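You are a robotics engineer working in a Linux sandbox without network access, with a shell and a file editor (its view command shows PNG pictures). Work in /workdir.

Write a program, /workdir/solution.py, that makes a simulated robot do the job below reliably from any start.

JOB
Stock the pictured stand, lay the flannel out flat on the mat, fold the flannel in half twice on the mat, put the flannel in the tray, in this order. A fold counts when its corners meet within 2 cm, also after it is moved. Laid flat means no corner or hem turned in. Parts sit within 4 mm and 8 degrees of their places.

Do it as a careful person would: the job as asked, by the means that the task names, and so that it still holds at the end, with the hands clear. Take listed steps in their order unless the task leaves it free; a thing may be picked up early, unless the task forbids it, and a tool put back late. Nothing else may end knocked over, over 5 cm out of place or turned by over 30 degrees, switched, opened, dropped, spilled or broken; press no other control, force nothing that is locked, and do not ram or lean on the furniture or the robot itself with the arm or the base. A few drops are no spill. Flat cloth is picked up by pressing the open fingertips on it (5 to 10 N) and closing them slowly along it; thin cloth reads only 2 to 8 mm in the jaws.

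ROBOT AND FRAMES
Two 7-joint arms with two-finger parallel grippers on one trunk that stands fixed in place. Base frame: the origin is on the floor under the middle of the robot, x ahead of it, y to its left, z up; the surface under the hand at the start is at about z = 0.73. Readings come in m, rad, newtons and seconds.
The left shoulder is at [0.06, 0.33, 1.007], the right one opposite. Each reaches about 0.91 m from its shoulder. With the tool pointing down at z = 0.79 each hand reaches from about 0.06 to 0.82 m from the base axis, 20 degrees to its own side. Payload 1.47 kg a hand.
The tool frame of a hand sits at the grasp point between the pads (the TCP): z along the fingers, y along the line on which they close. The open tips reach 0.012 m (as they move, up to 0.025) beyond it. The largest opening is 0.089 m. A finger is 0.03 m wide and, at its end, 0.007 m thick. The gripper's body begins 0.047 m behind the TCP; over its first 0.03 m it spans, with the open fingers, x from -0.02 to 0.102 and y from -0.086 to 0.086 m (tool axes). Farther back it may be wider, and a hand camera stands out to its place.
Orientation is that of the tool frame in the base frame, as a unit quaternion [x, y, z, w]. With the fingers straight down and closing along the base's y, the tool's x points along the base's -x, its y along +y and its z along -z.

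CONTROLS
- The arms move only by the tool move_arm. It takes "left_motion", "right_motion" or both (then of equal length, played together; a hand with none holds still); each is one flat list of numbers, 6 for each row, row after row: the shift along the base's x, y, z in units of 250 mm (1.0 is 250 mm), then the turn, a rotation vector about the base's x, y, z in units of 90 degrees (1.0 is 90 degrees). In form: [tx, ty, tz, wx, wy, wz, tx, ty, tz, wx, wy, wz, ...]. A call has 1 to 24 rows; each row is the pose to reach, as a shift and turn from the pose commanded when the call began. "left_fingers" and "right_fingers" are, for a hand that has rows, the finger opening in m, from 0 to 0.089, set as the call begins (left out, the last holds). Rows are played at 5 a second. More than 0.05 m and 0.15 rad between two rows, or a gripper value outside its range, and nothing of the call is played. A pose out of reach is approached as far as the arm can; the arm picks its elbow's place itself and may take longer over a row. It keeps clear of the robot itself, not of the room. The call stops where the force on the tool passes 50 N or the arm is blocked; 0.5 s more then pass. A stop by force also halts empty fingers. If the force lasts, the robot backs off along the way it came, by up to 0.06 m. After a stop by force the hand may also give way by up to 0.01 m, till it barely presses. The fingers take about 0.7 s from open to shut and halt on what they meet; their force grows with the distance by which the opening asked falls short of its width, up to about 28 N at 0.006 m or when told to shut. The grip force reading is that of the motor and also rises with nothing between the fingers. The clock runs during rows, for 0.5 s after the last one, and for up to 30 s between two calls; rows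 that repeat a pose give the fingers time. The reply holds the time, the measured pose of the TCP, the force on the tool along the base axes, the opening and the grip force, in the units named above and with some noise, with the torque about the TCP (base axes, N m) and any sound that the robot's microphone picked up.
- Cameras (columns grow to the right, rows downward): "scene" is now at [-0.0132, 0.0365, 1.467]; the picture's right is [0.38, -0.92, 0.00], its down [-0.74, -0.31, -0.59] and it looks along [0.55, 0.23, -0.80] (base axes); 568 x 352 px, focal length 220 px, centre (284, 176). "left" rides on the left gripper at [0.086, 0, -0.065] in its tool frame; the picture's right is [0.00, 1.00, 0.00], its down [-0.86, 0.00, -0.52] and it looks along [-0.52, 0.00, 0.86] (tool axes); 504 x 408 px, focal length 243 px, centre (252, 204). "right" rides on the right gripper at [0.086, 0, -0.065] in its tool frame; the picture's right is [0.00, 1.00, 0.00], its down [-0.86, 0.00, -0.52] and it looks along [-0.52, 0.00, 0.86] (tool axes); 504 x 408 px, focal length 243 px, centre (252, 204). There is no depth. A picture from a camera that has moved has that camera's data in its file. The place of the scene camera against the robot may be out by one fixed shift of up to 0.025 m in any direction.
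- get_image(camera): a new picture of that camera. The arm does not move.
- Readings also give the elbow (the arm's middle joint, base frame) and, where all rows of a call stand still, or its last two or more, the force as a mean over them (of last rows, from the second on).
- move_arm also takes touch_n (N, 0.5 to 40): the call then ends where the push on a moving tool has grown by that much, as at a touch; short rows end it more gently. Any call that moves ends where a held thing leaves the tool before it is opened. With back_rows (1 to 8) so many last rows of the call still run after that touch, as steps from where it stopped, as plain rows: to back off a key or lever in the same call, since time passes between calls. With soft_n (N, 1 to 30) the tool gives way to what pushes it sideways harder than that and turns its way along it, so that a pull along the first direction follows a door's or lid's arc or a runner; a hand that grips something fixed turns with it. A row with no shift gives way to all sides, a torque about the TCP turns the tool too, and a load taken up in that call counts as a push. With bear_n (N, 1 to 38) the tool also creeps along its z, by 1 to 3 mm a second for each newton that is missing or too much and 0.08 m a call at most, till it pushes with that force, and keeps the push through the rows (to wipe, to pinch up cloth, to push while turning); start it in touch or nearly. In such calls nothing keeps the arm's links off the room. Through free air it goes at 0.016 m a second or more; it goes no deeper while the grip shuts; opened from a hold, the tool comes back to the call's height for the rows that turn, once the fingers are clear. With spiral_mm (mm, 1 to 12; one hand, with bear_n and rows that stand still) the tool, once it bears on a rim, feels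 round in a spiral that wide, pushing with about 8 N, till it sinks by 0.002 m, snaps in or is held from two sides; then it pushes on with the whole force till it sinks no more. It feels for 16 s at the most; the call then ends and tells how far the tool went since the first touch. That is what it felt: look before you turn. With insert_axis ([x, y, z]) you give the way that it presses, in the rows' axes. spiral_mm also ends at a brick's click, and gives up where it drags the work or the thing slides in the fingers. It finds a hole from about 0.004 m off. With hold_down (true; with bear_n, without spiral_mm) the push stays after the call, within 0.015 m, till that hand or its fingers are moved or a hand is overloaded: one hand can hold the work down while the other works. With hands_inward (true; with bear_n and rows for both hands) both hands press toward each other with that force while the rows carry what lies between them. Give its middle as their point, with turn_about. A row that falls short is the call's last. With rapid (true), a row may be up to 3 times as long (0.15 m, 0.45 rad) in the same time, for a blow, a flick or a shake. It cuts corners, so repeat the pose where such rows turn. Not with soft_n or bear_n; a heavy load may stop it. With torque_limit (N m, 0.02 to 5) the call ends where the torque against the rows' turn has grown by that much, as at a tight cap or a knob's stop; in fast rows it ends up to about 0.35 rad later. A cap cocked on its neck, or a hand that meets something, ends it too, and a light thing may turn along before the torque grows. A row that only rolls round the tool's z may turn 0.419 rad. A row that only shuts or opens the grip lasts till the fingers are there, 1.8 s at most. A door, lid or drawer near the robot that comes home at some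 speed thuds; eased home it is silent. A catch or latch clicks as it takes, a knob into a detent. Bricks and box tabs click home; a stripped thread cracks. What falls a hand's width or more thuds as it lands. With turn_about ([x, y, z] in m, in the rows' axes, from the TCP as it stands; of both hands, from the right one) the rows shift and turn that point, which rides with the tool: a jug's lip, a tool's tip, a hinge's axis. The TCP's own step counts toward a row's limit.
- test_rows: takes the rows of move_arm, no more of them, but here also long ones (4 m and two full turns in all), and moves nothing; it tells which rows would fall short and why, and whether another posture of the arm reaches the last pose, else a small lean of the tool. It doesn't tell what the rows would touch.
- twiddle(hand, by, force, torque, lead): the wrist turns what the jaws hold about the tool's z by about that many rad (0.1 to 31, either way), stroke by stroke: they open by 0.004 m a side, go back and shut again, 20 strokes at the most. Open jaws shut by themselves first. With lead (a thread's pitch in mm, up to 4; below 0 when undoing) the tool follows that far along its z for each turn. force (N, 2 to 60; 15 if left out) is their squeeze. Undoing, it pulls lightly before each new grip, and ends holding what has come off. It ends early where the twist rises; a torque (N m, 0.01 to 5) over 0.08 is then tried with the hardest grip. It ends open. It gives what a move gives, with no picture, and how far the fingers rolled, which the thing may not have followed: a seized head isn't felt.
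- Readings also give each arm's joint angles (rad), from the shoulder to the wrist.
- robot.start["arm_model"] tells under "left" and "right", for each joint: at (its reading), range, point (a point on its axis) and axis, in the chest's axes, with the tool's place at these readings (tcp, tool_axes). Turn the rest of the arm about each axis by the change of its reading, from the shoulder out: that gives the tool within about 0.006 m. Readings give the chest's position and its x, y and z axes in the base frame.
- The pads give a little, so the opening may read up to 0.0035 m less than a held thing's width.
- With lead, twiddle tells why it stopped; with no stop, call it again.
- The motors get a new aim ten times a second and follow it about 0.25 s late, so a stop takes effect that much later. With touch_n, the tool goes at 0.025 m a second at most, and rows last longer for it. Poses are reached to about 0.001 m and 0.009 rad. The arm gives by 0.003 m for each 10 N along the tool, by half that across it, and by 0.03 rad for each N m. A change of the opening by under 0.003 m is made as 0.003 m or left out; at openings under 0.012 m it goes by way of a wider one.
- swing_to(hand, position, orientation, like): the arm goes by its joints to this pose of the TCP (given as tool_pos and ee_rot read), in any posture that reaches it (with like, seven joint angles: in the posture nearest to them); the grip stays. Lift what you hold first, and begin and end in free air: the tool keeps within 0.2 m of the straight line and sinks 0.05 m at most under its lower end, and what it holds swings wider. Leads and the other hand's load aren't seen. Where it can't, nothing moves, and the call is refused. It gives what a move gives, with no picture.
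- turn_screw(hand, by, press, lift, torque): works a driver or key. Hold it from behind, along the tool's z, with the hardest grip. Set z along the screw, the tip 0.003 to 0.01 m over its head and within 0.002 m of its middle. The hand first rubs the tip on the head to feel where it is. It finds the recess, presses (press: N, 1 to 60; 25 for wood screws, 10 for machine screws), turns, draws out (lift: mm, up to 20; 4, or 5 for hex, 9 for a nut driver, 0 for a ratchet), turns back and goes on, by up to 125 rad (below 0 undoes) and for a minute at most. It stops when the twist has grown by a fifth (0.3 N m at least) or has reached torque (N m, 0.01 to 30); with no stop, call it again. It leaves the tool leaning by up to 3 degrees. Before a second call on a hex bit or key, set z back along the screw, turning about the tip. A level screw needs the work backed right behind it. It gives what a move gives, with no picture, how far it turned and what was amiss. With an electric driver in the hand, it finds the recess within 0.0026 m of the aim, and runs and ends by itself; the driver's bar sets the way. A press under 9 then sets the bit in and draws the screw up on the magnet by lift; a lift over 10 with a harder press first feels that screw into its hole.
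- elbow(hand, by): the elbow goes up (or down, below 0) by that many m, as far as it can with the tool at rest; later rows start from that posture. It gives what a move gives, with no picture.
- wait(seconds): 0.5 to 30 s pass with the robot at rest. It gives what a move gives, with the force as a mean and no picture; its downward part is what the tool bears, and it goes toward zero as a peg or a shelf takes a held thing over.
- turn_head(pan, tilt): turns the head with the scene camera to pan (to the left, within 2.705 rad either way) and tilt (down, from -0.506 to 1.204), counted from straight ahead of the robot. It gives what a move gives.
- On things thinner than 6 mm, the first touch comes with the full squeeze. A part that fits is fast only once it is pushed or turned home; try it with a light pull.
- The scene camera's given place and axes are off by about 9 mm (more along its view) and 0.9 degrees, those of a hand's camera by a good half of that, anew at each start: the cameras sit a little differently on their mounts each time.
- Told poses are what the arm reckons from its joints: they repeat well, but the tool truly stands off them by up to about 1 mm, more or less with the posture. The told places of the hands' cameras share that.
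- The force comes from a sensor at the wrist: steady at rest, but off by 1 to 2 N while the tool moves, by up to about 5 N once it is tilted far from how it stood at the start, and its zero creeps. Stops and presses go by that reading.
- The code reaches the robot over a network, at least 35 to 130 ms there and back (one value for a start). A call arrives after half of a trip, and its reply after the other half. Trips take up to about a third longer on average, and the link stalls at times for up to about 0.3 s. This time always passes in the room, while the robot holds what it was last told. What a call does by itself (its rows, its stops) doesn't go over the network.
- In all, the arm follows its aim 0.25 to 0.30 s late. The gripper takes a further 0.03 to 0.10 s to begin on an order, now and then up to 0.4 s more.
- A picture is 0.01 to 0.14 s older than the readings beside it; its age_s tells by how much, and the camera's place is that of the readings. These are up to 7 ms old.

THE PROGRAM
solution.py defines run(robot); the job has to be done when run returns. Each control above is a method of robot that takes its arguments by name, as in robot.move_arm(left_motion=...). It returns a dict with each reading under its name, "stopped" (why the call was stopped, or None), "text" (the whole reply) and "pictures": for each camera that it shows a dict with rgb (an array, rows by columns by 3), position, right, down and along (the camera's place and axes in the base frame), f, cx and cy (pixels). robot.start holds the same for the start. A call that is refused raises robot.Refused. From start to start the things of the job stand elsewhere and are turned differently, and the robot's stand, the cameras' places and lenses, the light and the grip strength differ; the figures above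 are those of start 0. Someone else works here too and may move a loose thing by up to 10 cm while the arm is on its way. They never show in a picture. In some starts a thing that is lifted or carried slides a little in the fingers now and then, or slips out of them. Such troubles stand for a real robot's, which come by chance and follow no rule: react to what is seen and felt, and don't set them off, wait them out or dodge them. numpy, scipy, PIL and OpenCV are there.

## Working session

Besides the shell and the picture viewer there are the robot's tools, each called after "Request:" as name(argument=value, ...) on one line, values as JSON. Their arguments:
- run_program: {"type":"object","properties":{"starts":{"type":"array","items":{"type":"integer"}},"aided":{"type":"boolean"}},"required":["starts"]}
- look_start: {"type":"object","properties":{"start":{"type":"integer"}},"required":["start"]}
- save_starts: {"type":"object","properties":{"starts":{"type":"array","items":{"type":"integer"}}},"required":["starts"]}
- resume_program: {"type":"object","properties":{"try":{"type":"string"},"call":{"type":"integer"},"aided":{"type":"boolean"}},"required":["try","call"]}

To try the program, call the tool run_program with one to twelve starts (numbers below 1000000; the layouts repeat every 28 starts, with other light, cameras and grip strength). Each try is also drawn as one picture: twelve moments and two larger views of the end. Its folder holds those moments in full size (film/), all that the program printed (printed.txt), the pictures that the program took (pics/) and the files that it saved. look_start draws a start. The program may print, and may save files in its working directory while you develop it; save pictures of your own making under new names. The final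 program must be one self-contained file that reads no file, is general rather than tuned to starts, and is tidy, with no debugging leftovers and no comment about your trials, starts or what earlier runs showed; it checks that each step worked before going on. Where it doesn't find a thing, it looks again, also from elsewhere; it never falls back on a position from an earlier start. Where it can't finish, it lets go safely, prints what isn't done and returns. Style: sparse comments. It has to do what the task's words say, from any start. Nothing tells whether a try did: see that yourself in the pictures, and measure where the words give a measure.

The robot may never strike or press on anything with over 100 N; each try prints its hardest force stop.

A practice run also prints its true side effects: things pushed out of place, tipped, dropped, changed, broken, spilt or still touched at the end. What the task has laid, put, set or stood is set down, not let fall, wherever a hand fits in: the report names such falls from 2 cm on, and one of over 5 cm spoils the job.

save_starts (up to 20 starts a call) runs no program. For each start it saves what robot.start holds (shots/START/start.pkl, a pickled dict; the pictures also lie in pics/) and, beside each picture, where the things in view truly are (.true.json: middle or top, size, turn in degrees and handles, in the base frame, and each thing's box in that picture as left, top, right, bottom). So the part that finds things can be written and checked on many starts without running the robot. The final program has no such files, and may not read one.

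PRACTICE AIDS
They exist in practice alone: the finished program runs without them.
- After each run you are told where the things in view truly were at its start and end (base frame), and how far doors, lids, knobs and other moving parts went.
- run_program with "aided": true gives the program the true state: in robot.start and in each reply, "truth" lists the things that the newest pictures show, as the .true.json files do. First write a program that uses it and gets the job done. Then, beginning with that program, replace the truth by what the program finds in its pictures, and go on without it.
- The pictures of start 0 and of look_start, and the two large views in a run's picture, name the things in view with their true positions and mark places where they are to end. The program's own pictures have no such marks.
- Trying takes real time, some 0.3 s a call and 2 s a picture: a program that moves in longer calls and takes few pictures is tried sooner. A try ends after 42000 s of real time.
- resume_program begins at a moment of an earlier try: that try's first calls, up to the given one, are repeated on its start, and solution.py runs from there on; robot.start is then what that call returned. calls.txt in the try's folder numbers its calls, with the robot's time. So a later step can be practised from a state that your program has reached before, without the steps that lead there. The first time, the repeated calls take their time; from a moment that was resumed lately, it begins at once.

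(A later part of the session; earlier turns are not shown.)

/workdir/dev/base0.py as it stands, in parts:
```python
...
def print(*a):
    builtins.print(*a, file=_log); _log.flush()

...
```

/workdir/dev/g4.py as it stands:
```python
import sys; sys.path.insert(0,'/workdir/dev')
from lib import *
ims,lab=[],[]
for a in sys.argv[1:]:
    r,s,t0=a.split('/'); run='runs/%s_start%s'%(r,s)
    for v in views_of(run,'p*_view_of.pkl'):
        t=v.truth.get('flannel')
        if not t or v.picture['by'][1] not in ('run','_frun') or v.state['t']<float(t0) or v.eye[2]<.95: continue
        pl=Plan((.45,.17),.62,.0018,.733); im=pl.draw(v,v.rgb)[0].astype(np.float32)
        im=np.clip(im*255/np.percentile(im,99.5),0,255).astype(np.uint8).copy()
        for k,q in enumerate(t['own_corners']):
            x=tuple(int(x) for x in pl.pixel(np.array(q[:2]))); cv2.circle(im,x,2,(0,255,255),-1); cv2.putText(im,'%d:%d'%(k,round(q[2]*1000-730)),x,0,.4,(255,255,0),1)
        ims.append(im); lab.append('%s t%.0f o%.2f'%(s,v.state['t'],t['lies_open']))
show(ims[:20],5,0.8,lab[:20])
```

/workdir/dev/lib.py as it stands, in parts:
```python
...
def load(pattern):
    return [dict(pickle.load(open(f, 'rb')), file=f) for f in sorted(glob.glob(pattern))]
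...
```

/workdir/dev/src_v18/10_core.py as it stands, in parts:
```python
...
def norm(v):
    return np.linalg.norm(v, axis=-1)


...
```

Request:
run_program(starts=[616,618,620,622,624,633,637,621,634,635,640,642], aided=true)

```text
start 616: the program ran to its end; ended at 787 s after 453 calls; force stops 0; side effects: none; picture: runs/084_start616/film.png
truly, at the start (base frame, m): polishing stand middle [0.632, 0.645, 0.751], turned -30.0 degrees; wax tin middle [0.445, 0.584, 0.756], turned -62.0 degrees; buffing block middle [0.362, 0.487, 0.756], turned -48.0 degrees; rouge bar middle [0.512, 0.53, 0.767], turned 122.0 degrees; wax tin lid middle [0.323, 0.665, 0.745], turned 9.0 degrees; flannel middle [0.484, 0.218, 0.748], its own corners [[0.351, 0.205, 0.731], [0.416, 0.176, 0.731], [0.568, 0.163, 0.731], [0.491, 0.354, 0.731]], 30% lying open; mat top [0.5, 0.245, 0.73], turned -90.0 degrees; cloth tray top [0.451, -0.131, 0.734], turned -93.0 degrees; polishing board middle [0.478, 0.598, 0.735], turned -93.0 degrees; tray middle [0.451, -0.131, 0.741], turned -93.0 degrees
truly, at the end (base frame, m): polishing stand middle [0.632, 0.645, 0.751], turned -30.0 degrees; wax tin middle [0.445, 0.584, 0.756], turned -62.0 degrees; buffing block middle [0.362, 0.487, 0.756], turned -48.0 degrees; rouge bar middle [0.512, 0.53, 0.767], turned 122.0 degrees; wax tin lid middle [0.323, 0.665, 0.745], turned 9.0 degrees; flannel middle [0.448, -0.134, 0.737], its own corners [[0.524, -0.216, 0.742], [0.522, -0.217, 0.735], [0.518, -0.217, 0.743], [0.528, -0.212, 0.742]], 26% lying open; mat top [0.5, 0.245, 0.73], turned -90.0 degrees; cloth tray top [0.451, -0.131, 0.734], turned -93.0 degrees; tray middle [0.451, -0.131, 0.741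], turned -93.0 degrees; polishing board middle [0.478, 0.598, 0.735], turned -93.0 degrees
flat 3.603 g2.7 g2.7 u93.7/s47.0/b6,25  2301 o0.71 z1,1,1,7 >0 t=106
flat 1.823 g2.7 g2.7 u4.6/s10.5/b6,3  1230 o0.99 z6,1,1,7 >0 t=173
flat 0.601 g2.0 g2.7 u-1.2/s3.8/b3,4 c12.4  2103 o1.00 z8,6,1,13 >0 t=250
flat 1.030 g2.0 g2.7 u0.6/s6.3/b1,5 c4.0 c3.2  2301 o1.00 z1,1,12,3 >1 t=327
fold1 g2.3,2.3 171,344 f.974 P6,9 far-1,-6 near2,-7 z2,1,1,6 >2 t=384
fold2 g3.5 g4.3 ABORT 196,238 f.810 P4,6 far-1,-4 near-2,-2 z2,1,1,6 >0 t=441
flat TOP -0.12 g2.7 g2.7 u35.8/s0.5/b1,4  3210 o0.90 z13,3,14,1 >0 t=514
flat 0.530 g2.0 g2.7 u0.6/s7.3/b4,2 c2.7 c2.1  2301 o1.00 z1,1,11,4 >1 t=598
fold1 g2.3,2.3 171,341 f.982 P5,7 far0,-7 near-2,-3 z3,1,1,5 >2 t=651
fold2 g3.9 g4.3 hang139,146,144,136 S16.1 173,174 f.981 A18 x-2,0,-6,-16 y-4,0,0,-6 z6,5,4,1 >3 t=727
stow g3.1,6.6 hang136,150,149,148 B5.3 172,173 f.968 A11 x-10,0,-4,-6 y-5,0,-4,-5 z13,12,12,5 >4 t=785
end t=787

start 618: the program ran to its end; ended at 981 s after 553 calls; force stops 0; side effects: none; picture: runs/084_start618/film.png
truly, at the start (base frame, m): polishing stand middle [0.593, 0.573, 0.751], turned -136.0 degrees; wax tin middle [0.395, 0.549, 0.756], turned -3.0 degrees; buffing block middle [0.39, 0.421, 0.756], turned -62.0 degrees; rouge bar middle [0.267, 0.687, 0.741], turned 5.0 degrees; wax tin lid middle [0.273, 0.496, 0.745], turned 4.0 degrees; flannel middle [0.453, 0.226, 0.751], its own corners [[0.32, 0.219, 0.733], [0.379, 0.179, 0.731], [0.519, 0.161, 0.731], [0.471, 0.356, 0.731]], 28% lying open; mat top [0.45, 0.195, 0.73], turned -90.0 degrees; cloth tray top [0.437, -0.099, 0.734], turned -80.0 degrees; polishing board middle [0.428, 0.541, 0.735], turned -89.0 degrees; tray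 middle [0.437, -0.099, 0.741], turned -80.0 degrees; leaflet middle [0.753, 0.239, 0.863], turned -93.0 degrees
truly, at the end (base frame, m): polishing stand middle [0.593, 0.573, 0.751], turned -136.0 degrees; wax tin middle [0.395, 0.549, 0.756], turned -3.0 degrees; buffing block middle [0.39, 0.421, 0.756], turned -62.0 degrees; rouge bar middle [0.267, 0.687, 0.741], turned 5.0 degrees; wax tin lid middle [0.273, 0.496, 0.745], turned 4.0 degrees; flannel middle [0.332, 0.171, 0.736], its own corners [[0.35, 0.043, 0.731], [0.266, 0.358, 0.733], [0.517, 0.256, 0.731], [0.398, 0.003, 0.731]], 60% lying open; mat top [0.45, 0.195, 0.73], turned -90.0 degrees; cloth tray top [0.435, -0.139, 0.734], turned -90.0 degrees; tray middle [0.435, -0.139, 0.741], turned -90.0 degrees; polishing board middle [0.428, 0.541, 0.735], turned -89.0 degrees
flat 3.003 g2.1 g2.8 u9.4/s11.9/b5,5  2301 o0.98 z1,1,1,5 >0 t=156
flat 0.521 g2.8 g2.8 u0.3/s2.3/b2,4 c0.3 c6.9  3210 o0.98 z8,11,9,1 >0 t=242
flat -0.01 g2.3 g2.8 u-0.6/s3.7/b0,4 c2.1 c1.2  3012 o1.00 z1,10,12,1 >1 t=320
fold1 g2.3,2.3 173,341 f.977 P9,10 far-8,-2 near-6,-8 z4,1,1,1 >2 t=373
fold2 g3.9 g4.8 ABORT 192,238 f.814 P7,8 far-2,2 near-4,-6 z8,1,1,2 >0 t=431
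flat TOP -0.20 g2.3 g2.8 u53.6/s1.2/b9,6  0321 o0.89 z1,5,17,1 >0 t=506
flat 0.401 g2.8 g2.3 u-1.0/s2.5/b0,3 c9.5  3012 o1.00 z1,11,14,11 >0 t=582
flat 0.223 g2.3 g2.8 u-1.0/s1.6/b1,4 c2.6 c2.6  0321 o1.00 z1,12,1,1 >1 t=675
fold1 g2.3,2.3 170,344 f.968 P8,15 far5,-14 near3,-7 z1,1,2,1 >2 t=727
fold2 g3.2 g5.3 hang130,135,134,128 180,179 f.913 A16 x0,0,-3,-15 y-9,0,4,-4 z1,1,1,1 >0 t=792
flat TOP -1.20 g2.3 g3.2 u227.3/s50.0/b38,12  1021 o0.35 z4,15,13,4 >0 t=870
flat TOP 3.610 g3.2 u205.4/s56.8/b29,19  1021 o0.38 z1,7,1,1 >0 t=902
flat 3.410 g2.8 g3.9 u151.0/s11.4/b3,10  2103 o0.60 z1,3,1,1 >0 t=971
end t=981

start 620: the program ran to its end; ended at 982 s after 538 calls; force stops 0; side effects: purple cloth is still touched; picture: runs/084_start620/film.png
truly, at the start (base frame, m): polishing stand middle [0.652, 0.614, 0.75], turned -10.0 degrees; wax tin middle [0.503, 0.516, 0.756], turned 178.0 degrees; buffing block middle [0.394, 0.469, 0.754], turned 103.0 degrees; rouge bar middle [0.299, 0.497, 0.757], turned 88.0 degrees; wax tin lid middle [0.302, 0.628, 0.743], turned -114.0 degrees; flannel middle [0.486, 0.227, 0.749], its own corners [[0.355, 0.249, 0.731], [0.403, 0.198, 0.731], [0.561, 0.151, 0.731], [0.536, 0.344, 0.732]], 27% lying open; mat top [0.5, 0.245, 0.73], turned -90.0 degrees; cloth tray top [0.496, -0.039, 0.734], turned -96.0 degrees; tray middle [0.496, -0.039, 0.741], turned -96.0 degrees; polishing board middle [0.476, 0.595, 0.735], turned -89.0 degrees
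truly, at the end (base frame, m): polishing stand middle [0.652, 0.614, 0.75], turned -10.0 degrees; wax tin lid middle [0.302, 0.628, 0.743], turned -114.0 degrees; flannel middle [0.472, 0.256, 0.734], its own corners [[0.645, 0.126, 0.747], [0.32, 0.094, 0.742], [0.295, 0.412, 0.734], [0.617, 0.422, 0.744]], 92% lying open; mat top [0.5, 0.245, 0.73], turned -90.0 degrees; cloth tray top [0.496, -0.078, 0.734], turned -90.0 degrees; tray middle [0.496, -0.078, 0.741], turned -90.0 degrees; leaflet middle [0.853, 0.295, 0.863], turned -105.0 degrees
flat 3.203 g2.2 g2.9 u83.1/s16.4/b22,11  2301 o0.75 z1,1,1,2 >0 t=134
flat 2.012 g2.9 g2.9 u15.1/s2.8/b11,6  3210 o0.99 z12,13,25,9 >0 t=215
flat 1.203 g3.2 g2.2 u12.6/s8.0/b3,16  2301 o0.97 z1,1,1,1 >0 t=297
flat 2.121 g2.9 g3.2 u1.9/s3.9/b4,3 c1.5 c6.8  3210 o0.99 z8,18,21,1 >0 t=387
flat -0.10 g2.2 g2.9 u7.6/s10.1/b2,4  3012 o1.00 z2,4,1,1 >0 t=464
flat 1.212 g2.9 u9.2/s6.7/b3,3 c2.5 c3.8  3012 o1.00 z2,4,1,1 >1 t=522
fold1 g2.5,2.5 172,342 f.985 P6,10 far-4,0 near-3,-10 z5,1,1,1 >2 t=575
fold2 g4.0 g3.2 ABORT 204,245 f.727 P4,11 far-2,1 near-11,0 z4,1,3,1 >0 t=638
flat TOP 0.923 g2.5 g2.5 u45.8/s4.3/b8,5  0321 o0.89 z1,9,4,10 >0 t=714
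flat 0.510 g2.2 g2.9 u7.0/s8.6/b4,7 c2.0 c8.6  3012 o0.99 z10,3,1,1 >0 t=806
flat 0.312 g2.9 u6.9/s7.5/b4,7 c2.4 c9.0  3012 o0.99 z10,3,1,1 >0 t=868
flat 0.312 g2.9 g2.9 u17.4/s6.3/b3,7  3210 o0.94 z14,4,12,2 >0 t=948
end t=982

start 622: the program ran to its end; ended at 980 s after 545 calls; force stops 0; side effects: none; picture: runs/084_start622/film.png
truly, at the start (base frame, m): polishing stand middle [0.565, 0.591, 0.751], turned 142.0 degrees; wax tin middle [0.28, 0.513, 0.756], turned 150.0 degrees; buffing block middle [0.259, 0.671, 0.753], turned 108.0 degrees; rouge bar middle [0.494, 0.421, 0.757], turned 19.0 degrees; wax tin lid middle [0.391, 0.469, 0.745], turned 96.0 degrees; flannel middle [0.454, 0.212, 0.752], its own corners [[0.323, 0.209, 0.735], [0.383, 0.177, 0.731], [0.542, 0.162, 0.731], [0.477, 0.338, 0.732]], 20% lying open; mat top [0.45, 0.195, 0.73], turned -90.0 degrees; cloth tray top [0.416, -0.117, 0.734], turned -98.0 degrees; tray middle [0.416, -0.117, 0.741], turned -98.0 degrees; polishing board middle [0.431, 0.544, 0.735], turned -91.0 degrees
truly, at the end (base frame, m): polishing stand middle [0.565, 0.591, 0.751], turned 142.0 degrees; rouge bar middle [0.494, 0.421, 0.757], turned 19.0 degrees; wax tin lid middle [0.391, 0.469, 0.745], turned 96.0 degrees; flannel middle [0.452, 0.194, 0.731], its own corners [[0.283, 0.362, 0.737], [0.283, 0.032, 0.731], [0.615, 0.025, 0.739], [0.617, 0.355, 0.731]], 100% lying open; mat top [0.45, 0.195, 0.73], turned -90.0 degrees; cloth tray top [0.417, -0.146, 0.734], turned -92.0 degrees; tray middle [0.417, -0.146, 0.741], turned -92.0 degrees; polishing board middle [0.431, 0.544, 0.735], turned -91.0 degrees; leaflet middle [0.812, 0.326, 0.863], turned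 -84.0 degrees
flat 2.003 g1.9 g6.4 u57.2/s4.0/b4,10  2301 o0.82 z1,1,1,1 >0 t=129
flat 1.521 g10.4 g10.4 u34.9/s15.4/b-2,9  3210 o0.92 z13,8,8,1 >0 t=200
flat 1.701 g2.9 g3.5 u41.2/s5.7/b-2,8  2103 o0.87 z18,14,1,13 >0 t=284
flat 1.112 g3.2 g6.4 u37.0/s0.7/b-1,9  3210 o0.91 z13,14,8,1 >0 t=350
flat 1.710 g3.2 g2.4 u40.8/s5.5/b0,9  2103 o0.87 z12,12,1,13 >0 t=423
flat 1.112 g3.2 g4.8 u39.9/s0.7/b0,10  3210 o0.91 z13,13,3,1 >0 t=490
flat 2.110 g3.2 g2.4 u266.1/s69.3/b31,60  3112 o0.38 z3,1,1,1 >0 t=564
flat TOP 3.021 g3.2 g3.5 u217.2/s155.8/b60,14  3211 o0.43 z8,14,18,18 >0 t=633
flat 5.721 g10.9 g11.5 u12.6/s3.6/b3,10 c7.8 c12.0  3210 o0.97 z13,7,25,7 >0 t=716
flat -0.10 g2.4 g2.9 u19.3/s13.5/b4,6  3012 o0.97 z1,12,1,10 >0 t=792
flat 0.723 g2.9 g2.9 u10.5/s2.0/b5,9 c23.9  0321 o0.99 z1,10,1,23 >0 t=872
flat 1.001 g2.9 g1.9 u5.0/s5.1/b3,7 c7.7 c6.0  3012 o1.00 z1,7,1,9 >1 t=960
end t=980

start 624: the program ran to its end; ended at 979 s after 559 calls; force stops 0; side effects: none; picture: runs/084_start624/film.png
truly, at the start (base frame, m): polishing stand middle [0.594, 0.54, 0.751], turned 161.0 degrees; wax tin middle [0.401, 0.611, 0.756], turned 171.0 degrees; buffing block middle [0.494, 0.675, 0.759], turned -61.0 degrees; rouge bar middle [0.456, 0.588, 0.767], turned 163.0 degrees; wax tin lid middle [0.368, 0.471, 0.742], turned -12.0 degrees; flannel middle [0.471, 0.216, 0.753], its own corners [[0.352, 0.258, 0.746], [0.387, 0.207, 0.731], [0.538, 0.13, 0.731], [0.542, 0.33, 0.733]], 21% lying open; mat top [0.45, 0.245, 0.73], turned -90.0 degrees; cloth tray top [0.461, -0.056, 0.734], turned -122.0 degrees; tray middle [0.461, -0.056, 0.741], turned -122.0 degrees; polishing board middle [0.425, 0.59, 0.735], turned -90.0 degrees; leaflet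 middle [0.812, 0.206, 0.863], turned -97.0 degrees
truly, at the end (base frame, m): polishing stand middle [0.594, 0.54, 0.751], turned 161.0 degrees; wax tin middle [0.401, 0.611, 0.756], turned 171.0 degrees; buffing block middle [0.494, 0.675, 0.759], turned -61.0 degrees; rouge bar middle [0.456, 0.588, 0.767], turned 163.0 degrees; wax tin lid middle [0.368, 0.471, 0.742], turned -12.0 degrees; flannel middle [0.453, 0.263, 0.732], its own corners [[0.292, 0.434, 0.736], [0.278, 0.112, 0.731], [0.611, 0.089, 0.731], [0.608, 0.406, 0.752]], 98% lying open; mat top [0.45, 0.245, 0.73], turned -90.0 degrees; cloth tray top [0.46, -0.099, 0.734], turned -99.0 degrees; leaflet middle [0.812, 0.206, 0.863], turned -97.0 degrees; polishing board middle [0.425, 0.59, 0.735], turned -90.0 degrees; tray middle [0.46, -0.099, 0.741], turned -99.0 degrees
flat 2.603 g3.2 g10.1 u145.0/s17.3/b1,5  2301 o0.56 z1,1,11,1 >0 t=128
flat TOP 2.421 g2.8 g3.2 u88.7/s19.0/b33,20  3210 o0.85 z13,5,21,1 >0 t=198
flat 3.221 g4.9 g2.4 u67.5/s8.4/b23,13  3210 o0.87 z13,7,18,1 >0 t=266
flat 2.603 g2.8 g2.8 u4.0/s9.8/b3,5  2301 o0.99 z1,7,12,12 >0 t=345
flat 0.512 g2.1 g2.8 u2.0/s2.4/b4,4 c3.6 c7.5  3210 o1.00 z8,12,1,1 >0 t=435
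flat -0.01 g3.2 g3.2 u0.0/s2.7/b2,5 c2.0 c12.0  3012 o1.00 z8,8,12,1 >0 t=516
flat -0.21 g2.8 g2.8 u0.4/s1.8/b4,5 c3.8 c7.6  3210 o1.00 z8,12,11,1 >1 t=596
fold1 g2.4,2.4 171,343 f.975 P11,14 far-11,2 near-9,-6 z10,1,1,1 >2 t=646
fold2 g3.8 g4.6 ABORT 198,250 f.777 P15,17 far-12,0 near-17,-1 z10,1,1,1 >0 t=702
flat TOP -0.20 g2.1 g3.8 u236.1/s3.5/b16,24  2302 o0.49 z1,6,7,1 >0 t=765
flat TOP 2.002 g5.9 g2.8 u155.6/s34.3/b12,23  3200 o0.64 z9,2,1,1 >0 t=831
flat 2.421 g3.5 g2.1 u24.2/s8.6/b3,26  3210 o0.96 z1,17,14,1 >0 t=901
flat 1.310 g2.1 g2.8 u16.8/s2.1/b6,18  3012 o0.98 z22,6,1,1 >0 t=971
end t=979

start 633: the program ran to its end; ended at 723 s after 414 calls; force stops 0; side effects: none; picture: runs/084_start633/film.png
truly, at the start (base frame, m): polishing stand middle [0.578, 0.48, 0.751], turned 118.0 degrees; wax tin middle [0.455, 0.588, 0.756], turned -112.0 degrees; buffing block middle [0.334, 0.428, 0.759], turned -85.0 degrees; rouge bar middle [0.355, 0.522, 0.767], turned -83.0 degrees; wax tin lid middle [0.419, 0.426, 0.745], turned 175.0 degrees; flannel middle [0.489, 0.2, 0.75], its own corners [[0.366, 0.249, 0.736], [0.401, 0.192, 0.731], [0.538, 0.102, 0.731], [0.577, 0.315, 0.731]], 30% lying open; mat top [0.45, 0.195, 0.73], turned -90.0 degrees; cloth tray top [0.413, -0.128, 0.734], turned -98.0 degrees; tray middle [0.413, -0.128, 0.741], turned -98.0 degrees; polishing board middle [0.432, 0.526, 0.735], turned -94.0 degrees; leaflet middle [0.76, 0.108, 0.863], turned -81.0 degrees
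truly, at the end (base frame, m): polishing stand middle [0.578, 0.48, 0.751], turned 118.0 degrees; wax tin middle [0.455, 0.588, 0.756], turned -112.0 degrees; buffing block middle [0.334, 0.428, 0.759], turned -85.0 degrees; rouge bar middle [0.355, 0.522, 0.767], turned -83.0 degrees; wax tin lid middle [0.419, 0.426, 0.745], turned 175.0 degrees; flannel middle [0.421, -0.144, 0.738], its own corners [[0.497, -0.225, 0.735], [0.507, -0.213, 0.736], [0.513, -0.215, 0.736], [0.494, -0.222, 0.743]], 27% lying open; mat top [0.45, 0.195, 0.73], turned -90.0 degrees; cloth tray top [0.414, -0.147, 0.734], turned -93.0 degrees; polishing board middle [0.432, 0.526, 0.735], turned -94.0 degrees; tray middle [0.414, -0.147, 0.741], turned -93.0 degrees
flat 2.603 g3.0 g3.0 u13.0/s7.5/b6,6  2301 o0.98 z1,1,11,3 >0 t=170
flat 0.621 g3.0 g3.0 u1.8/s4.1/b1,3 c3.2 c5.7  3210 o1.00 z7,11,9,4 >1 t=257
fold1 g2.2,2.2 171,343 f.971 P8,13 far-10,1 near-7,2 z9,1,1,4 >2 t=309
fold2 g3.7 g4.1 ABORT 200,256 f.753 P15,22 far-12,-2 near-21,6 z10,1,1,1 >0 t=365
flat TOP 0.420 g3.0 g3.0 u36.9/s3.8/b2,7  2301 o0.90 z1,13,10,1 >0 t=436
flat 1.021 g3.0 g3.0 u2.6/s3.9/b1,5 c3.1 c5.3  3210 o1.00 z5,11,12,2 >1 t=523
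fold1 g2.2,2.2 170,342 f.988 P8,9 far-7,0 near-9,0 z5,1,1,3 >2 t=580
fold2 g3.7 g4.4 hang133,149,147,138 S21.0 172,180 f.971 A20 x-13,0,-5,-19 y-7,0,7,-7 z9,1,1,1 >3 t=658
stow g4.4,4.1 hang129,153,153,147 B8.1 170,180 f.955 A21 x-19,0,-6,-16 y-7,0,2,-10 z13,6,6,5 >4 t=720
end t=723

start 637: the program ran to its end; ended at 980 s after 547 calls; force stops 0; side effects: purple cloth is still touched; picture: runs/084_start637/film.png
truly, at the start (base frame, m): polishing stand middle [0.57, 0.525, 0.751], turned 85.0 degrees; wax tin middle [0.456, 0.558, 0.756], turned -137.0 degrees; buffing block middle [0.448, 0.654, 0.756], turned 173.0 degrees; rouge bar middle [0.328, 0.481, 0.767], turned 31.0 degrees; wax tin lid middle [0.32, 0.554, 0.745], turned 120.0 degrees; flannel middle [0.416, 0.205, 0.752], its own corners [[0.293, 0.196, 0.742], [0.35, 0.162, 0.731], [0.511, 0.163, 0.733], [0.438, 0.33, 0.732]], 20% lying open; mat top [0.45, 0.195, 0.73], turned -90.0 degrees; cloth tray top [0.372, -0.045, 0.734], turned -95.0 degrees; polishing board middle [0.459, 0.538, 0.735], turned -86.0 degrees; tray middle [0.372, -0.045, 0.741], turned -95.0 degrees; leaflet middle [0.792, 0.149, 0.863], turned -74.0 degrees
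truly, at the end (base frame, m): polishing stand middle [0.57, 0.525, 0.751], turned 85.0 degrees; wax tin middle [0.456, 0.558, 0.756], turned -137.0 degrees; buffing block middle [0.448, 0.654, 0.756], turned 173.0 degrees; rouge bar middle [0.328, 0.481, 0.767], turned 31.0 degrees; wax tin lid middle [0.32, 0.554, 0.745], turned 120.0 degrees; flannel middle [0.445, 0.261, 0.756], its own corners [[0.576, 0.195, 0.735], [0.32, 0.197, 0.733], [0.316, 0.198, 0.731], [0.577, 0.197, 0.731]], 36% lying open; mat top [0.45, 0.195, 0.73], turned -90.0 degrees; cloth tray top [0.374, -0.083, 0.734], turned -90.0 degrees; polishing board middle [0.459, 0.538, 0.735], turned -86.0 degrees; tray middle [0.374, -0.083, 0.741], turned -90.0 degrees; leaflet middle [0.831, 0.155, 0.863], turned -82.0 degrees
flat 2.123 g5.1 u261.8/s7.9/b2,8  3002 o0.22 z5,10,10,1 >0 t=151
flat 2.003 g2.7 g3.7 u178.5/s32.9/b8,25  2301 o0.65 z1,24,21,1 >0 t=228
flat 3.021 g2.7 g2.7 u44.2/s0.7/b34,8  3210 o0.96 z2,10,23,14 >0 t=290
flat 2.903 g2.7 g12.9 u2.1/s3.6/b4,7 c21.5  2301 o1.00 z1,12,6,20 >0 t=370
flat 0.621 g2.7 g2.4 u1.6/s1.5/b6,4 c4.6 c7.9  3210 o1.00 z2,11,1,5 >0 t=461
flat -0.01 g2.7 g2.4 u13.2/s4.8/b4,5  3012 o0.98 z10,5,12,1 >0 t=532
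flat 0.932 g2.7 g2.7 u1.8/s0.3/b2,9 c4.8 c6.4  0321 o1.00 z7,9,11,1 >1 t=621
fold1 g2.4,2.4 171,341 f.988 P6,8 far1,0 near8,-2 z8,2,1,1 >2 t=679
fold2 g3.7 g4.4 ABORT 188,235 f.831 P5,6 far1,-1 near5,0 z8,2,1,3 >0 t=733
flat TOP 0.032 g2.7 g2.7 u33.3/s2.6/b1,5  3012 o0.90 z1,7,3,1 >0 t=806
flat 0.632 g2.7 g2.7 u2.3/s0.1/b0,7 c1.6 c3.8  0321 o1.00 z4,12,12,1 >1 t=895
fold1 g2.4,2.4 171,342 f.988 P4,5 far-1,-2 near4,-1 z5,1,1,2 >2 t=950
end t=980

start 621: the program ran to its end; ended at 661 s after 394 calls; force stops 0; side effects: none; picture: runs/084_start621/film.png
truly, at the start (base frame, m): polishing stand middle [0.535, 0.43, 0.751], turned -170.0 degrees; wax tin middle [0.579, 0.63, 0.756], turned -79.0 degrees; buffing block middle [0.313, 0.527, 0.759], turned -60.0 degrees; rouge bar middle [0.378, 0.465, 0.767], turned 94.0 degrees; wax tin lid middle [0.324, 0.616, 0.745], turned 105.0 degrees; flannel middle [0.459, 0.189, 0.75], its own corners [[0.328, 0.223, 0.74], [0.369, 0.171, 0.731], [0.485, 0.108, 0.731], [0.504, 0.307, 0.731]], 28% lying open; mat top [0.45, 0.195, 0.73], turned -90.0 degrees; cloth tray top [0.404, -0.158, 0.734], turned -117.0 degrees; polishing board middle [0.444, 0.544, 0.735], turned -96.0 degrees; tray middle [0.404, -0.158, 0.741], turned -117.0 degrees
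truly, at the end (base frame, m): polishing stand middle [0.535, 0.43, 0.751], turned -170.0 degrees; wax tin middle [0.579, 0.63, 0.756], turned -79.0 degrees; buffing block middle [0.313, 0.527, 0.759], turned -60.0 degrees; rouge bar middle [0.378, 0.465, 0.767], turned 94.0 degrees; wax tin lid middle [0.324, 0.616, 0.745], turned 105.0 degrees; flannel middle [0.399, -0.172, 0.737], its own corners [[0.459, -0.268, 0.737], [0.453, -0.271, 0.736], [0.452, -0.271, 0.735], [0.437, -0.272, 0.74]], 27% lying open; mat top [0.45, 0.195, 0.73], turned -90.0 degrees; cloth tray top [0.405, -0.179, 0.734], turned -112.0 degrees; tray middle [0.405, -0.179, 0.741], turned -112.0 degrees; polishing board middle [0.444, 0.544, 0.735], turned -96.0 degrees
flat 2.503 g2.0 g3.2 u15.0/s12.9/b5,6  2301 o0.97 z1,1,1,3 >0 t=128
flat 0.621 g2.7 g3.2 u2.1/s4.3/b4,4 c1.3 c11.1  3210 o0.98 z11,10,10,1 >0 t=213
flat 0.001 g2.7 g3.2 u1.3/s5.1/b4,5 c2.4 c2.9  3012 o0.99 z1,10,11,2 >1 t=291
fold1 g2.5,2.5 171,339 f.988 P8,11 far-8,0 near-7,-8 z3,1,1,2 >2 t=341
fold2 g3.5 g4.7 hang136,146,144,142 S12.4 172,174 f.975 A12 x-6,0,-5,-11 y1,0,5,-4 z5,1,1,1 >3 t=417
stow g4.5,5.5 AGAIN 169,171 f.983 A10 x-5,0,-4,-10 y3,0,5,-3 z6,2,1,1 >3 t=466
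stow g4.7,6.0 AGAIN 168,172 f.983 A9 x-4,0,-1,-7 y3,0,6,-1 z5,2,1,1 >3 t=509
stow El13.2 Er12.5 Er12.0 Er12.5 g4.0,12.5 169,170 f.978 A9 x-7,0,-1,-5 y3,0,7,-1 z6,2,1,1 >3 t=588
stow Er12.5 g4.0,4.7 hang128,152,152,154 B12.8 175,174 f.953 A23 x-22,0,-6,-7 y-4,0,-3,-3 z10,7,6,5 >4 t=659
end t=661

start 634: the program ran to its end; ended at 980 s after 558 calls; force stops 0; side effects: purple cloth is still touched; picture: runs/084_start634/film.png
truly, at the start (base frame, m): polishing stand middle [0.533, 0.454, 0.751], turned -91.0 degrees; wax tin middle [0.566, 0.621, 0.756], turned 124.0 degrees; buffing block middle [0.302, 0.535, 0.759], turned 95.0 degrees; rouge bar middle [0.363, 0.501, 0.767], turned -136.0 degrees; wax tin lid middle [0.304, 0.61, 0.745], turned 61.0 degrees; flannel middle [0.51, 0.175, 0.753], its own corners [[0.413, 0.238, 0.731], [0.435, 0.162, 0.731], [0.571, 0.091, 0.731], [0.58, 0.275, 0.731]], 20% lying open; mat top [0.45, 0.195, 0.73], turned -90.0 degrees; cloth tray top [0.469, -0.055, 0.734], turned -108.0 degrees; polishing board middle [0.425, 0.54, 0.735], turned -90.0 degrees; tray middle [0.469, -0.055, 0.741], turned -108.0 degrees
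truly, at the end (base frame, m): polishing stand middle [0.533, 0.454, 0.751], turned -91.0 degrees; buffing block middle [0.302, 0.535, 0.759], turned 95.0 degrees; wax tin lid middle [0.304, 0.61, 0.745], turned 61.0 degrees; flannel middle [0.415, 0.218, 0.732], its own corners [[0.245, 0.112, 0.731], [0.576, 0.109, 0.731], [0.585, 0.355, 0.749], [0.257, 0.377, 0.743]], 86% lying open; cloth tray top [0.471, -0.092, 0.734], turned -91.0 degrees; tray middle [0.471, -0.092, 0.741], turned -91.0 degrees
flat 2.703 g12.5 g3.0 u81.3/s48.9/b22,10  2301 o0.77 z1,-7,1,5 >0 t=125
flat 1.601 g2.7 g2.7 u-0.0/s2.0/b3,-2 c10.5  2103 o0.97 z33,9,3,12 >0 t=202
flat 0.903 g2.7 u32.5/s7.8/b1,3  2103 o0.90 z33,9,9,12 >0 t=242
flat 1.903 g12.2 g10.6 u15.9/s8.5/b5,1  1032 o0.97 z33,5,10,1 >0 t=317
flat 1.032 g2.7 u14.1/s7.3/b5,1  1032 o0.96 z33,5,4,1 >0 t=359
flat 1.332 g2.7 g2.3 u2.4/s2.2/b3,5 c7.1 c-8.3  1230 o0.98 z32,10,9,1 >1 t=445
fold1 g2.3,2.3 172,348 f.951 P7,12 far-10,-6 near-7,1 z2,1,1,3 >0 t=498
flat TOP -0.02 g3.4 u176.8/s2.4/b6,4  P8,13 far338,24 near338,24 z1,1,1,1 >0 t=536
flat TOP 0.020 g2.7 g2.7 u42.0/s8.1/b3,13  2103 o0.87 z33,5,10,1 >0 t=603
flat 3.003 g3.0 g2.3 u41.7/s3.5/b4,3  2301 o0.88 z41,17,1,1 >0 t=674
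flat 1.010 g3.4 g2.7 u65.7/s10.1/b5,17  2103 o0.85 z26,15,2,1 >0 t=752
flat 4.003 g3.4 g2.3 u60.3/s4.3/b13,6  1032 o0.86 z10,3,-1,1 >0 t=829
flat 2.301 g2.7 g3.0 u58.5/s9.0/b4,8  2103 o0.86 z33,13,6,1 >0 t=903
flat 4.003 g4.2 g9.9 u47.6/s13.2/b8,2  2301 o0.87 z19,13,4,1 >0 t=968
end t=980

start 635: the program ran to its end; ended at 982 s after 534 calls; force stops 0; side effects: purple cloth is still touched; picture: runs/084_start635/film.png
truly, at the start (base frame, m): polishing stand middle [0.572, 0.571, 0.751], turned 75.0 degrees; wax tin middle [0.44, 0.71, 0.756], turned 8.0 degrees; buffing block middle [0.39, 0.601, 0.759], turned -10.0 degrees; rouge bar middle [0.289, 0.55, 0.767], turned 152.0 degrees; wax tin lid middle [0.276, 0.694, 0.745], turned 57.0 degrees; flannel middle [0.528, 0.27, 0.754], its own corners [[0.41, 0.323, 0.735], [0.451, 0.265, 0.731], [0.589, 0.185, 0.731], [0.602, 0.365, 0.731]], 20% lying open; mat top [0.45, 0.295, 0.73], turned -90.0 degrees; cloth tray top [0.406, 0.062, 0.734], turned -92.0 degrees; tray middle [0.406, 0.062, 0.741], turned -92.0 degrees
truly, at the end (base frame, m): polishing stand middle [0.585, 0.575, 0.751], turned 76.0 degrees; wax tin middle [0.451, 0.712, 0.756], turned 9.0 degrees; buffing block middle [0.403, 0.603, 0.759], turned -9.0 degrees; flannel middle [0.411, 0.326, 0.733], its own corners [[0.563, 0.475, 0.762], [0.546, 0.154, 0.734], [0.236, 0.173, 0.733], [0.259, 0.503, 0.738]], 95% lying open; mat top [0.45, 0.295, 0.73], turned -90.0 degrees; cloth tray top [0.406, 0.024, 0.734], turned -89.0 degrees; tray middle [0.406, 0.024, 0.741], turned -89.0 degrees; polishing board middle [0.445, 0.626, 0.735], turned -86.0 degrees; leaflet middle [0.781, 0.188, 0.863], turned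 -101.0 degrees
flat 5.802 g2.5 g0.0 u262.4/s18.0/b14,29  3002 o0.22 z5,7,7,1 >0 t=129
flat 5.901 g1.4 g2.2 g2.9 u109.4/s34.4/b0,6  3012 o0.66 z2,1,1,6 >0 t=234
flat 5.3 g3.2 u57.3/s41.6/b11,5  3012 o0.81 z13,19,1,14 >0 t=287
flat 3.410 g10.8 g2.5 u86.1/s13.3/b3,28  3012 o0.84 z12,7,1,1 >0 t=353
flat 4.301 g2.9 g3.6 u78.5/s33.0/b0,18  3012 o0.86 z13,1,1,1 >0 t=421
flat 3.632 g2.9 g2.9 u57.7/s21.4/b7,13  0321 o0.89 z28,8,5,1 >0 t=499
flat 0.123 g3.2 g2.5 u17.6/s0.9/b4,18  0321 o0.97 z57,2,1,1 >0 t=579
flat 1.321 g2.5 g2.9 u17.6/s2.8/b4,7  0123 o0.97 z39,19,8,8 >0 t=648
flat 1.132 g2.9 g2.9 u19.5/s0.1/b3,7  0321 o0.97 z38,10,4,1 >0 t=721
flat 1.812 g2.9 g3.2 u16.9/s7.6/b10,7 c4.7 c12.6  0123 o0.96 z43,21,11,6 >0 t=813
flat -0.23 g2.9 g2.9 u15.5/s4.3/b2,8  0321 o0.98 z19,9,2,1 >0 t=892
flat 2.121 g3.2 u13.0/s5.8/b0,7 c14.1  0321 o0.96 z15,9,6,1 >0 t=945
end t=982

start 640: the program ran to its end; ended at 981 s after 545 calls; force stops 0; side effects: none; picture: runs/084_start640/film.png
truly, at the start (base frame, m): polishing stand middle [0.54, 0.59, 0.751], turned 88.0 degrees; wax tin middle [0.452, 0.632, 0.756], turned -75.0 degrees; buffing block middle [0.544, 0.452, 0.759], turned -95.0 degrees; rouge bar middle [0.237, 0.625, 0.741], turned 4.0 degrees; wax tin lid middle [0.452, 0.516, 0.745], turned -3.0 degrees; flannel middle [0.516, 0.199, 0.75], its own corners [[0.412, 0.273, 0.745], [0.426, 0.192, 0.731], [0.557, 0.105, 0.731], [0.577, 0.318, 0.736]], 28% lying open; mat top [0.45, 0.195, 0.73], turned -90.0 degrees; cloth tray top [0.419, -0.074, 0.734], turned -74.0 degrees; polishing board middle [0.436, 0.532, 0.735], turned -90.0 degrees; tray middle [0.419, -0.074, 0.741], turned -74.0 degrees
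truly, at the end (base frame, m): polishing stand middle [0.54, 0.59, 0.751], turned 88.0 degrees; buffing block middle [0.544, 0.452, 0.759], turned -95.0 degrees; rouge bar middle [0.237, 0.625, 0.741], turned 4.0 degrees; wax tin lid middle [0.452, 0.516, 0.745], turned -3.0 degrees; flannel middle [0.365, 0.243, 0.736], its own corners [[0.503, 0.117, 0.731], [0.309, 0.063, 0.75], [0.285, 0.373, 0.731], [0.44, 0.413, 0.733]], 63% lying open; mat top [0.45, 0.195, 0.73], turned -90.0 degrees; cloth tray top [0.419, -0.114, 0.734], turned -89.0 degrees; tray middle [0.419, -0.114, 0.741], turned -89.0 degrees; polishing board middle [0.436, 0.532, 0.735], turned -90.0 degrees
flat 3.403 g3.9 g2.8 u151.6/s22.7/b19,3  2302 o0.60 z1,1,15,1 >0 t=168
flat TOP 3.030 g2.3 g4.8 u92.3/s42.9/b4,16  2301 o0.71 z1,3,14,1 >0 t=234
flat 2.401 g2.8 g3.9 u100.4/s31.2/b-1,3  2103 o0.71 z23,8,10,20 >0 t=305
flat 2.103 g3.2 g2.1 u62.2/s3.6/b6,9  2301 o0.81 z1,30,11,13 >0 t=373
flat 1.721 g2.8 g2.3 u12.3/s5.1/b10,6 c2.5 c4.9  3210 o0.99 z6,10,1,6 >1 t=459
fold1 g2.3,2.3 171,344 f.977 P12,12 far-10,-2 near-1,-12 z9,2,5,4 >2 t=512
fold2 g3.7 g2.3 183,248 f.803 P12,13 far-11,-3 near-5,-11 z9,2,5,4 >0 t=566
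flat TOP 0.502 g2.3 g2.8 u53.4/s15.1/b0,8  2301 o0.85 z1,8,14,6 >0 t=639
flat 0.721 g2.8 g2.8 u3.6/s1.5/b6,6 c-1.4 c5.5  3210 o1.00 z6,10,1,1 >1 t=726
fold1 g2.3,2.8 170,342 f.993 P10,10 far-7,3 near-3,-10 z7,1,2,1 >2 t=783
fold2 g3.7 g2.8 196,235 f.742 P8,13 far-6,3 near-2,-13 z6,1,3,1 >0 t=842
flat TOP 0.202 g2.8 g5.5 u159.7/s44.0/b57,14  1201 o0.53 z9,12,7,9 >0 t=913
end t=981

start 642: the program ran to its end; ended at 786 s after 480 calls; force stops 0; side effects: none; picture: runs/084_start642/film.png
truly, at the start (base frame, m): polishing stand middle [0.569, 0.454, 0.751], turned 98.0 degrees; wax tin middle [0.337, 0.587, 0.756], turned 38.0 degrees; buffing block middle [0.422, 0.663, 0.755], turned 40.0 degrees; rouge bar middle [0.271, 0.437, 0.767], turned -109.0 degrees; wax tin lid middle [0.378, 0.423, 0.742], turned -107.0 degrees; flannel middle [0.528, 0.249, 0.753], its own corners [[0.407, 0.247, 0.733], [0.461, 0.222, 0.731], [0.59, 0.184, 0.74], [0.53, 0.357, 0.751]], 18% lying open; mat top [0.45, 0.195, 0.73], turned -90.0 degrees; cloth tray top [0.403, -0.142, 0.734], turned -115.0 degrees; polishing board middle [0.425, 0.54, 0.735], turned -90.0 degrees; tray middle [0.403, -0.142, 0.741], turned -115.0 degrees
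truly, at the end (base frame, m): polishing stand middle [0.578, 0.482, 0.751], turned 103.0 degrees; wax tin middle [0.337, 0.587, 0.756], turned 38.0 degrees; buffing block middle [0.422, 0.663, 0.755], turned 40.0 degrees; rouge bar middle [0.271, 0.437, 0.767], turned -109.0 degrees; wax tin lid middle [0.378, 0.423, 0.742], turned -107.0 degrees; flannel middle [0.397, -0.181, 0.738], its own corners [[0.449, -0.283, 0.747], [0.418, -0.282, 0.743], [0.446, -0.281, 0.736], [0.447, -0.276, 0.743]], 27% lying open; mat top [0.45, 0.195, 0.73], turned -90.0 degrees; cloth tray top [0.402, -0.183, 0.734], turned -115.0 degrees; polishing board middle [0.425, 0.54, 0.735], turned -90.0 degrees; tray middle [0.402, -0.183, 0.741], turned -115.0 degrees
flat 2.603 g1.6 u272.8/s4.9/b9,9  3302 o0.19 z2,2,1,11 >0 t=99
flat 3.030 g4.0 g2.4 u45.2/s0.1/b-1,16  2301 o0.87 z2,1,14,15 >0 t=168
flat 1.921 g2.8 g2.8 u4.7/s3.0/b5,8 c2.3 c12.1  3210 o0.98 z13,7,23,1 >0 t=254
flat -0.01 g2.8 g2.0 u12.6/s1.9/b4,8  3012 o0.99 z1,8,5,4 >0 t=322
flat 1.221 g2.8 g2.8 u13.3/s8.0/b2,8  0123 o0.99 z7,1,6,1 >0 t=406
flat 1.903 g2.8 g2.8 u5.1/s4.2/b5,10 c7.0 c6.8  1032 o1.00 z1,3,11,8 >1 t=495
fold1 g2.4,2.4 173,343 f.967 P9,16 far-9,-2 near-6,-10 z5,7,1,12 >2 t=547
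fold2 g4.0 g4.8 hang136,148,137,139 S10.5 172,174 f.979 A13 x-7,0,-7,-9 y0,0,4,-5 z9,9,6,1 >3 t=624
stow g4.4,4.4 AGAIN 171,171 f.976 A13 x-7,0,-6,-6 y0,0,4,-5 z11,12,8,2 >3 t=669
stow g4.4,4.8 AGAIN 171,171 f.971 A14 x-8,0,-5,-4 y-1,0,2,-8 z11,13,9,2 >3 t=710
stow El11.2 Er11.2 g4.4,4.4 hang115,149,145,150 B8.0 179,174 f.941 A31 x-31,0,-2,-3 y1,0,7,2 z13,17,13,6 >4 t=784
end t=786
```

```bash
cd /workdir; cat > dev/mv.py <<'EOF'
import sys,glob,pickle,numpy as np
for run in sys.argv[1:]:
    last={}
    for f in sorted(glob.glob('/workdir/runs/%s/p*.pkl'%run)):
        p=pickle.load(open(f,'rb'))
        for n,t in p['truth'].items():
            if n in('flannel','cloth tray'): continue
            c=np.array(t.get('centre',t.get('top')))
            if n in last and np.linalg.norm(c-last[n][0])>.003: print(run,n,last[n][1],'->',f.split('/')[-1],round(p['state']['t']),((c-last[n][0])*1000).round())
            last[n]=(c,f.split('/')[-1])
EOF
python3 dev/mv.py 084_start642 084_start635; python3 dev/g4.py 084/634/0
```

```text
084_start642 tray p025_right_slide_tray.pkl -> p034_right_view_of.pkl 51 [ -1. -41.   0.]
084_start642 polishing stand p074_left_take_tip.pkl -> p086_right_take_tip.pkl 118 [ 9. 28.  0.]
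084_start635 tray p025_right_slide_tray.pkl -> p034_right_view_of.pkl 57 [  0. -38.   0.]
084_start635 polishing stand p188_left_take_tip.pkl -> p208_left_view_of.pkl 353 [15.  4.  0.]
084_start635 wax tin p188_left_take_tip.pkl -> p208_left_view_of.pkl 353 [11.  0.  0.]
084_start635 buffing block p188_left_take_tip.pkl -> p208_left_view_of.pkl 353 [14. -1.  0.]
084_start635 rouge bar p188_left_take_tip.pkl -> p211_left_take_tip.pkl 357 [16. -4.  0.]
084_start635 polishing board p188_left_take_tip.pkl -> p211_left_take_tip.pkl 357 [14.  0.  0.]
084_start635 rouge bar p299_left_take_tip.pkl -> p323_left_view_of.pkl 579 [-1.  3.  0.]
```

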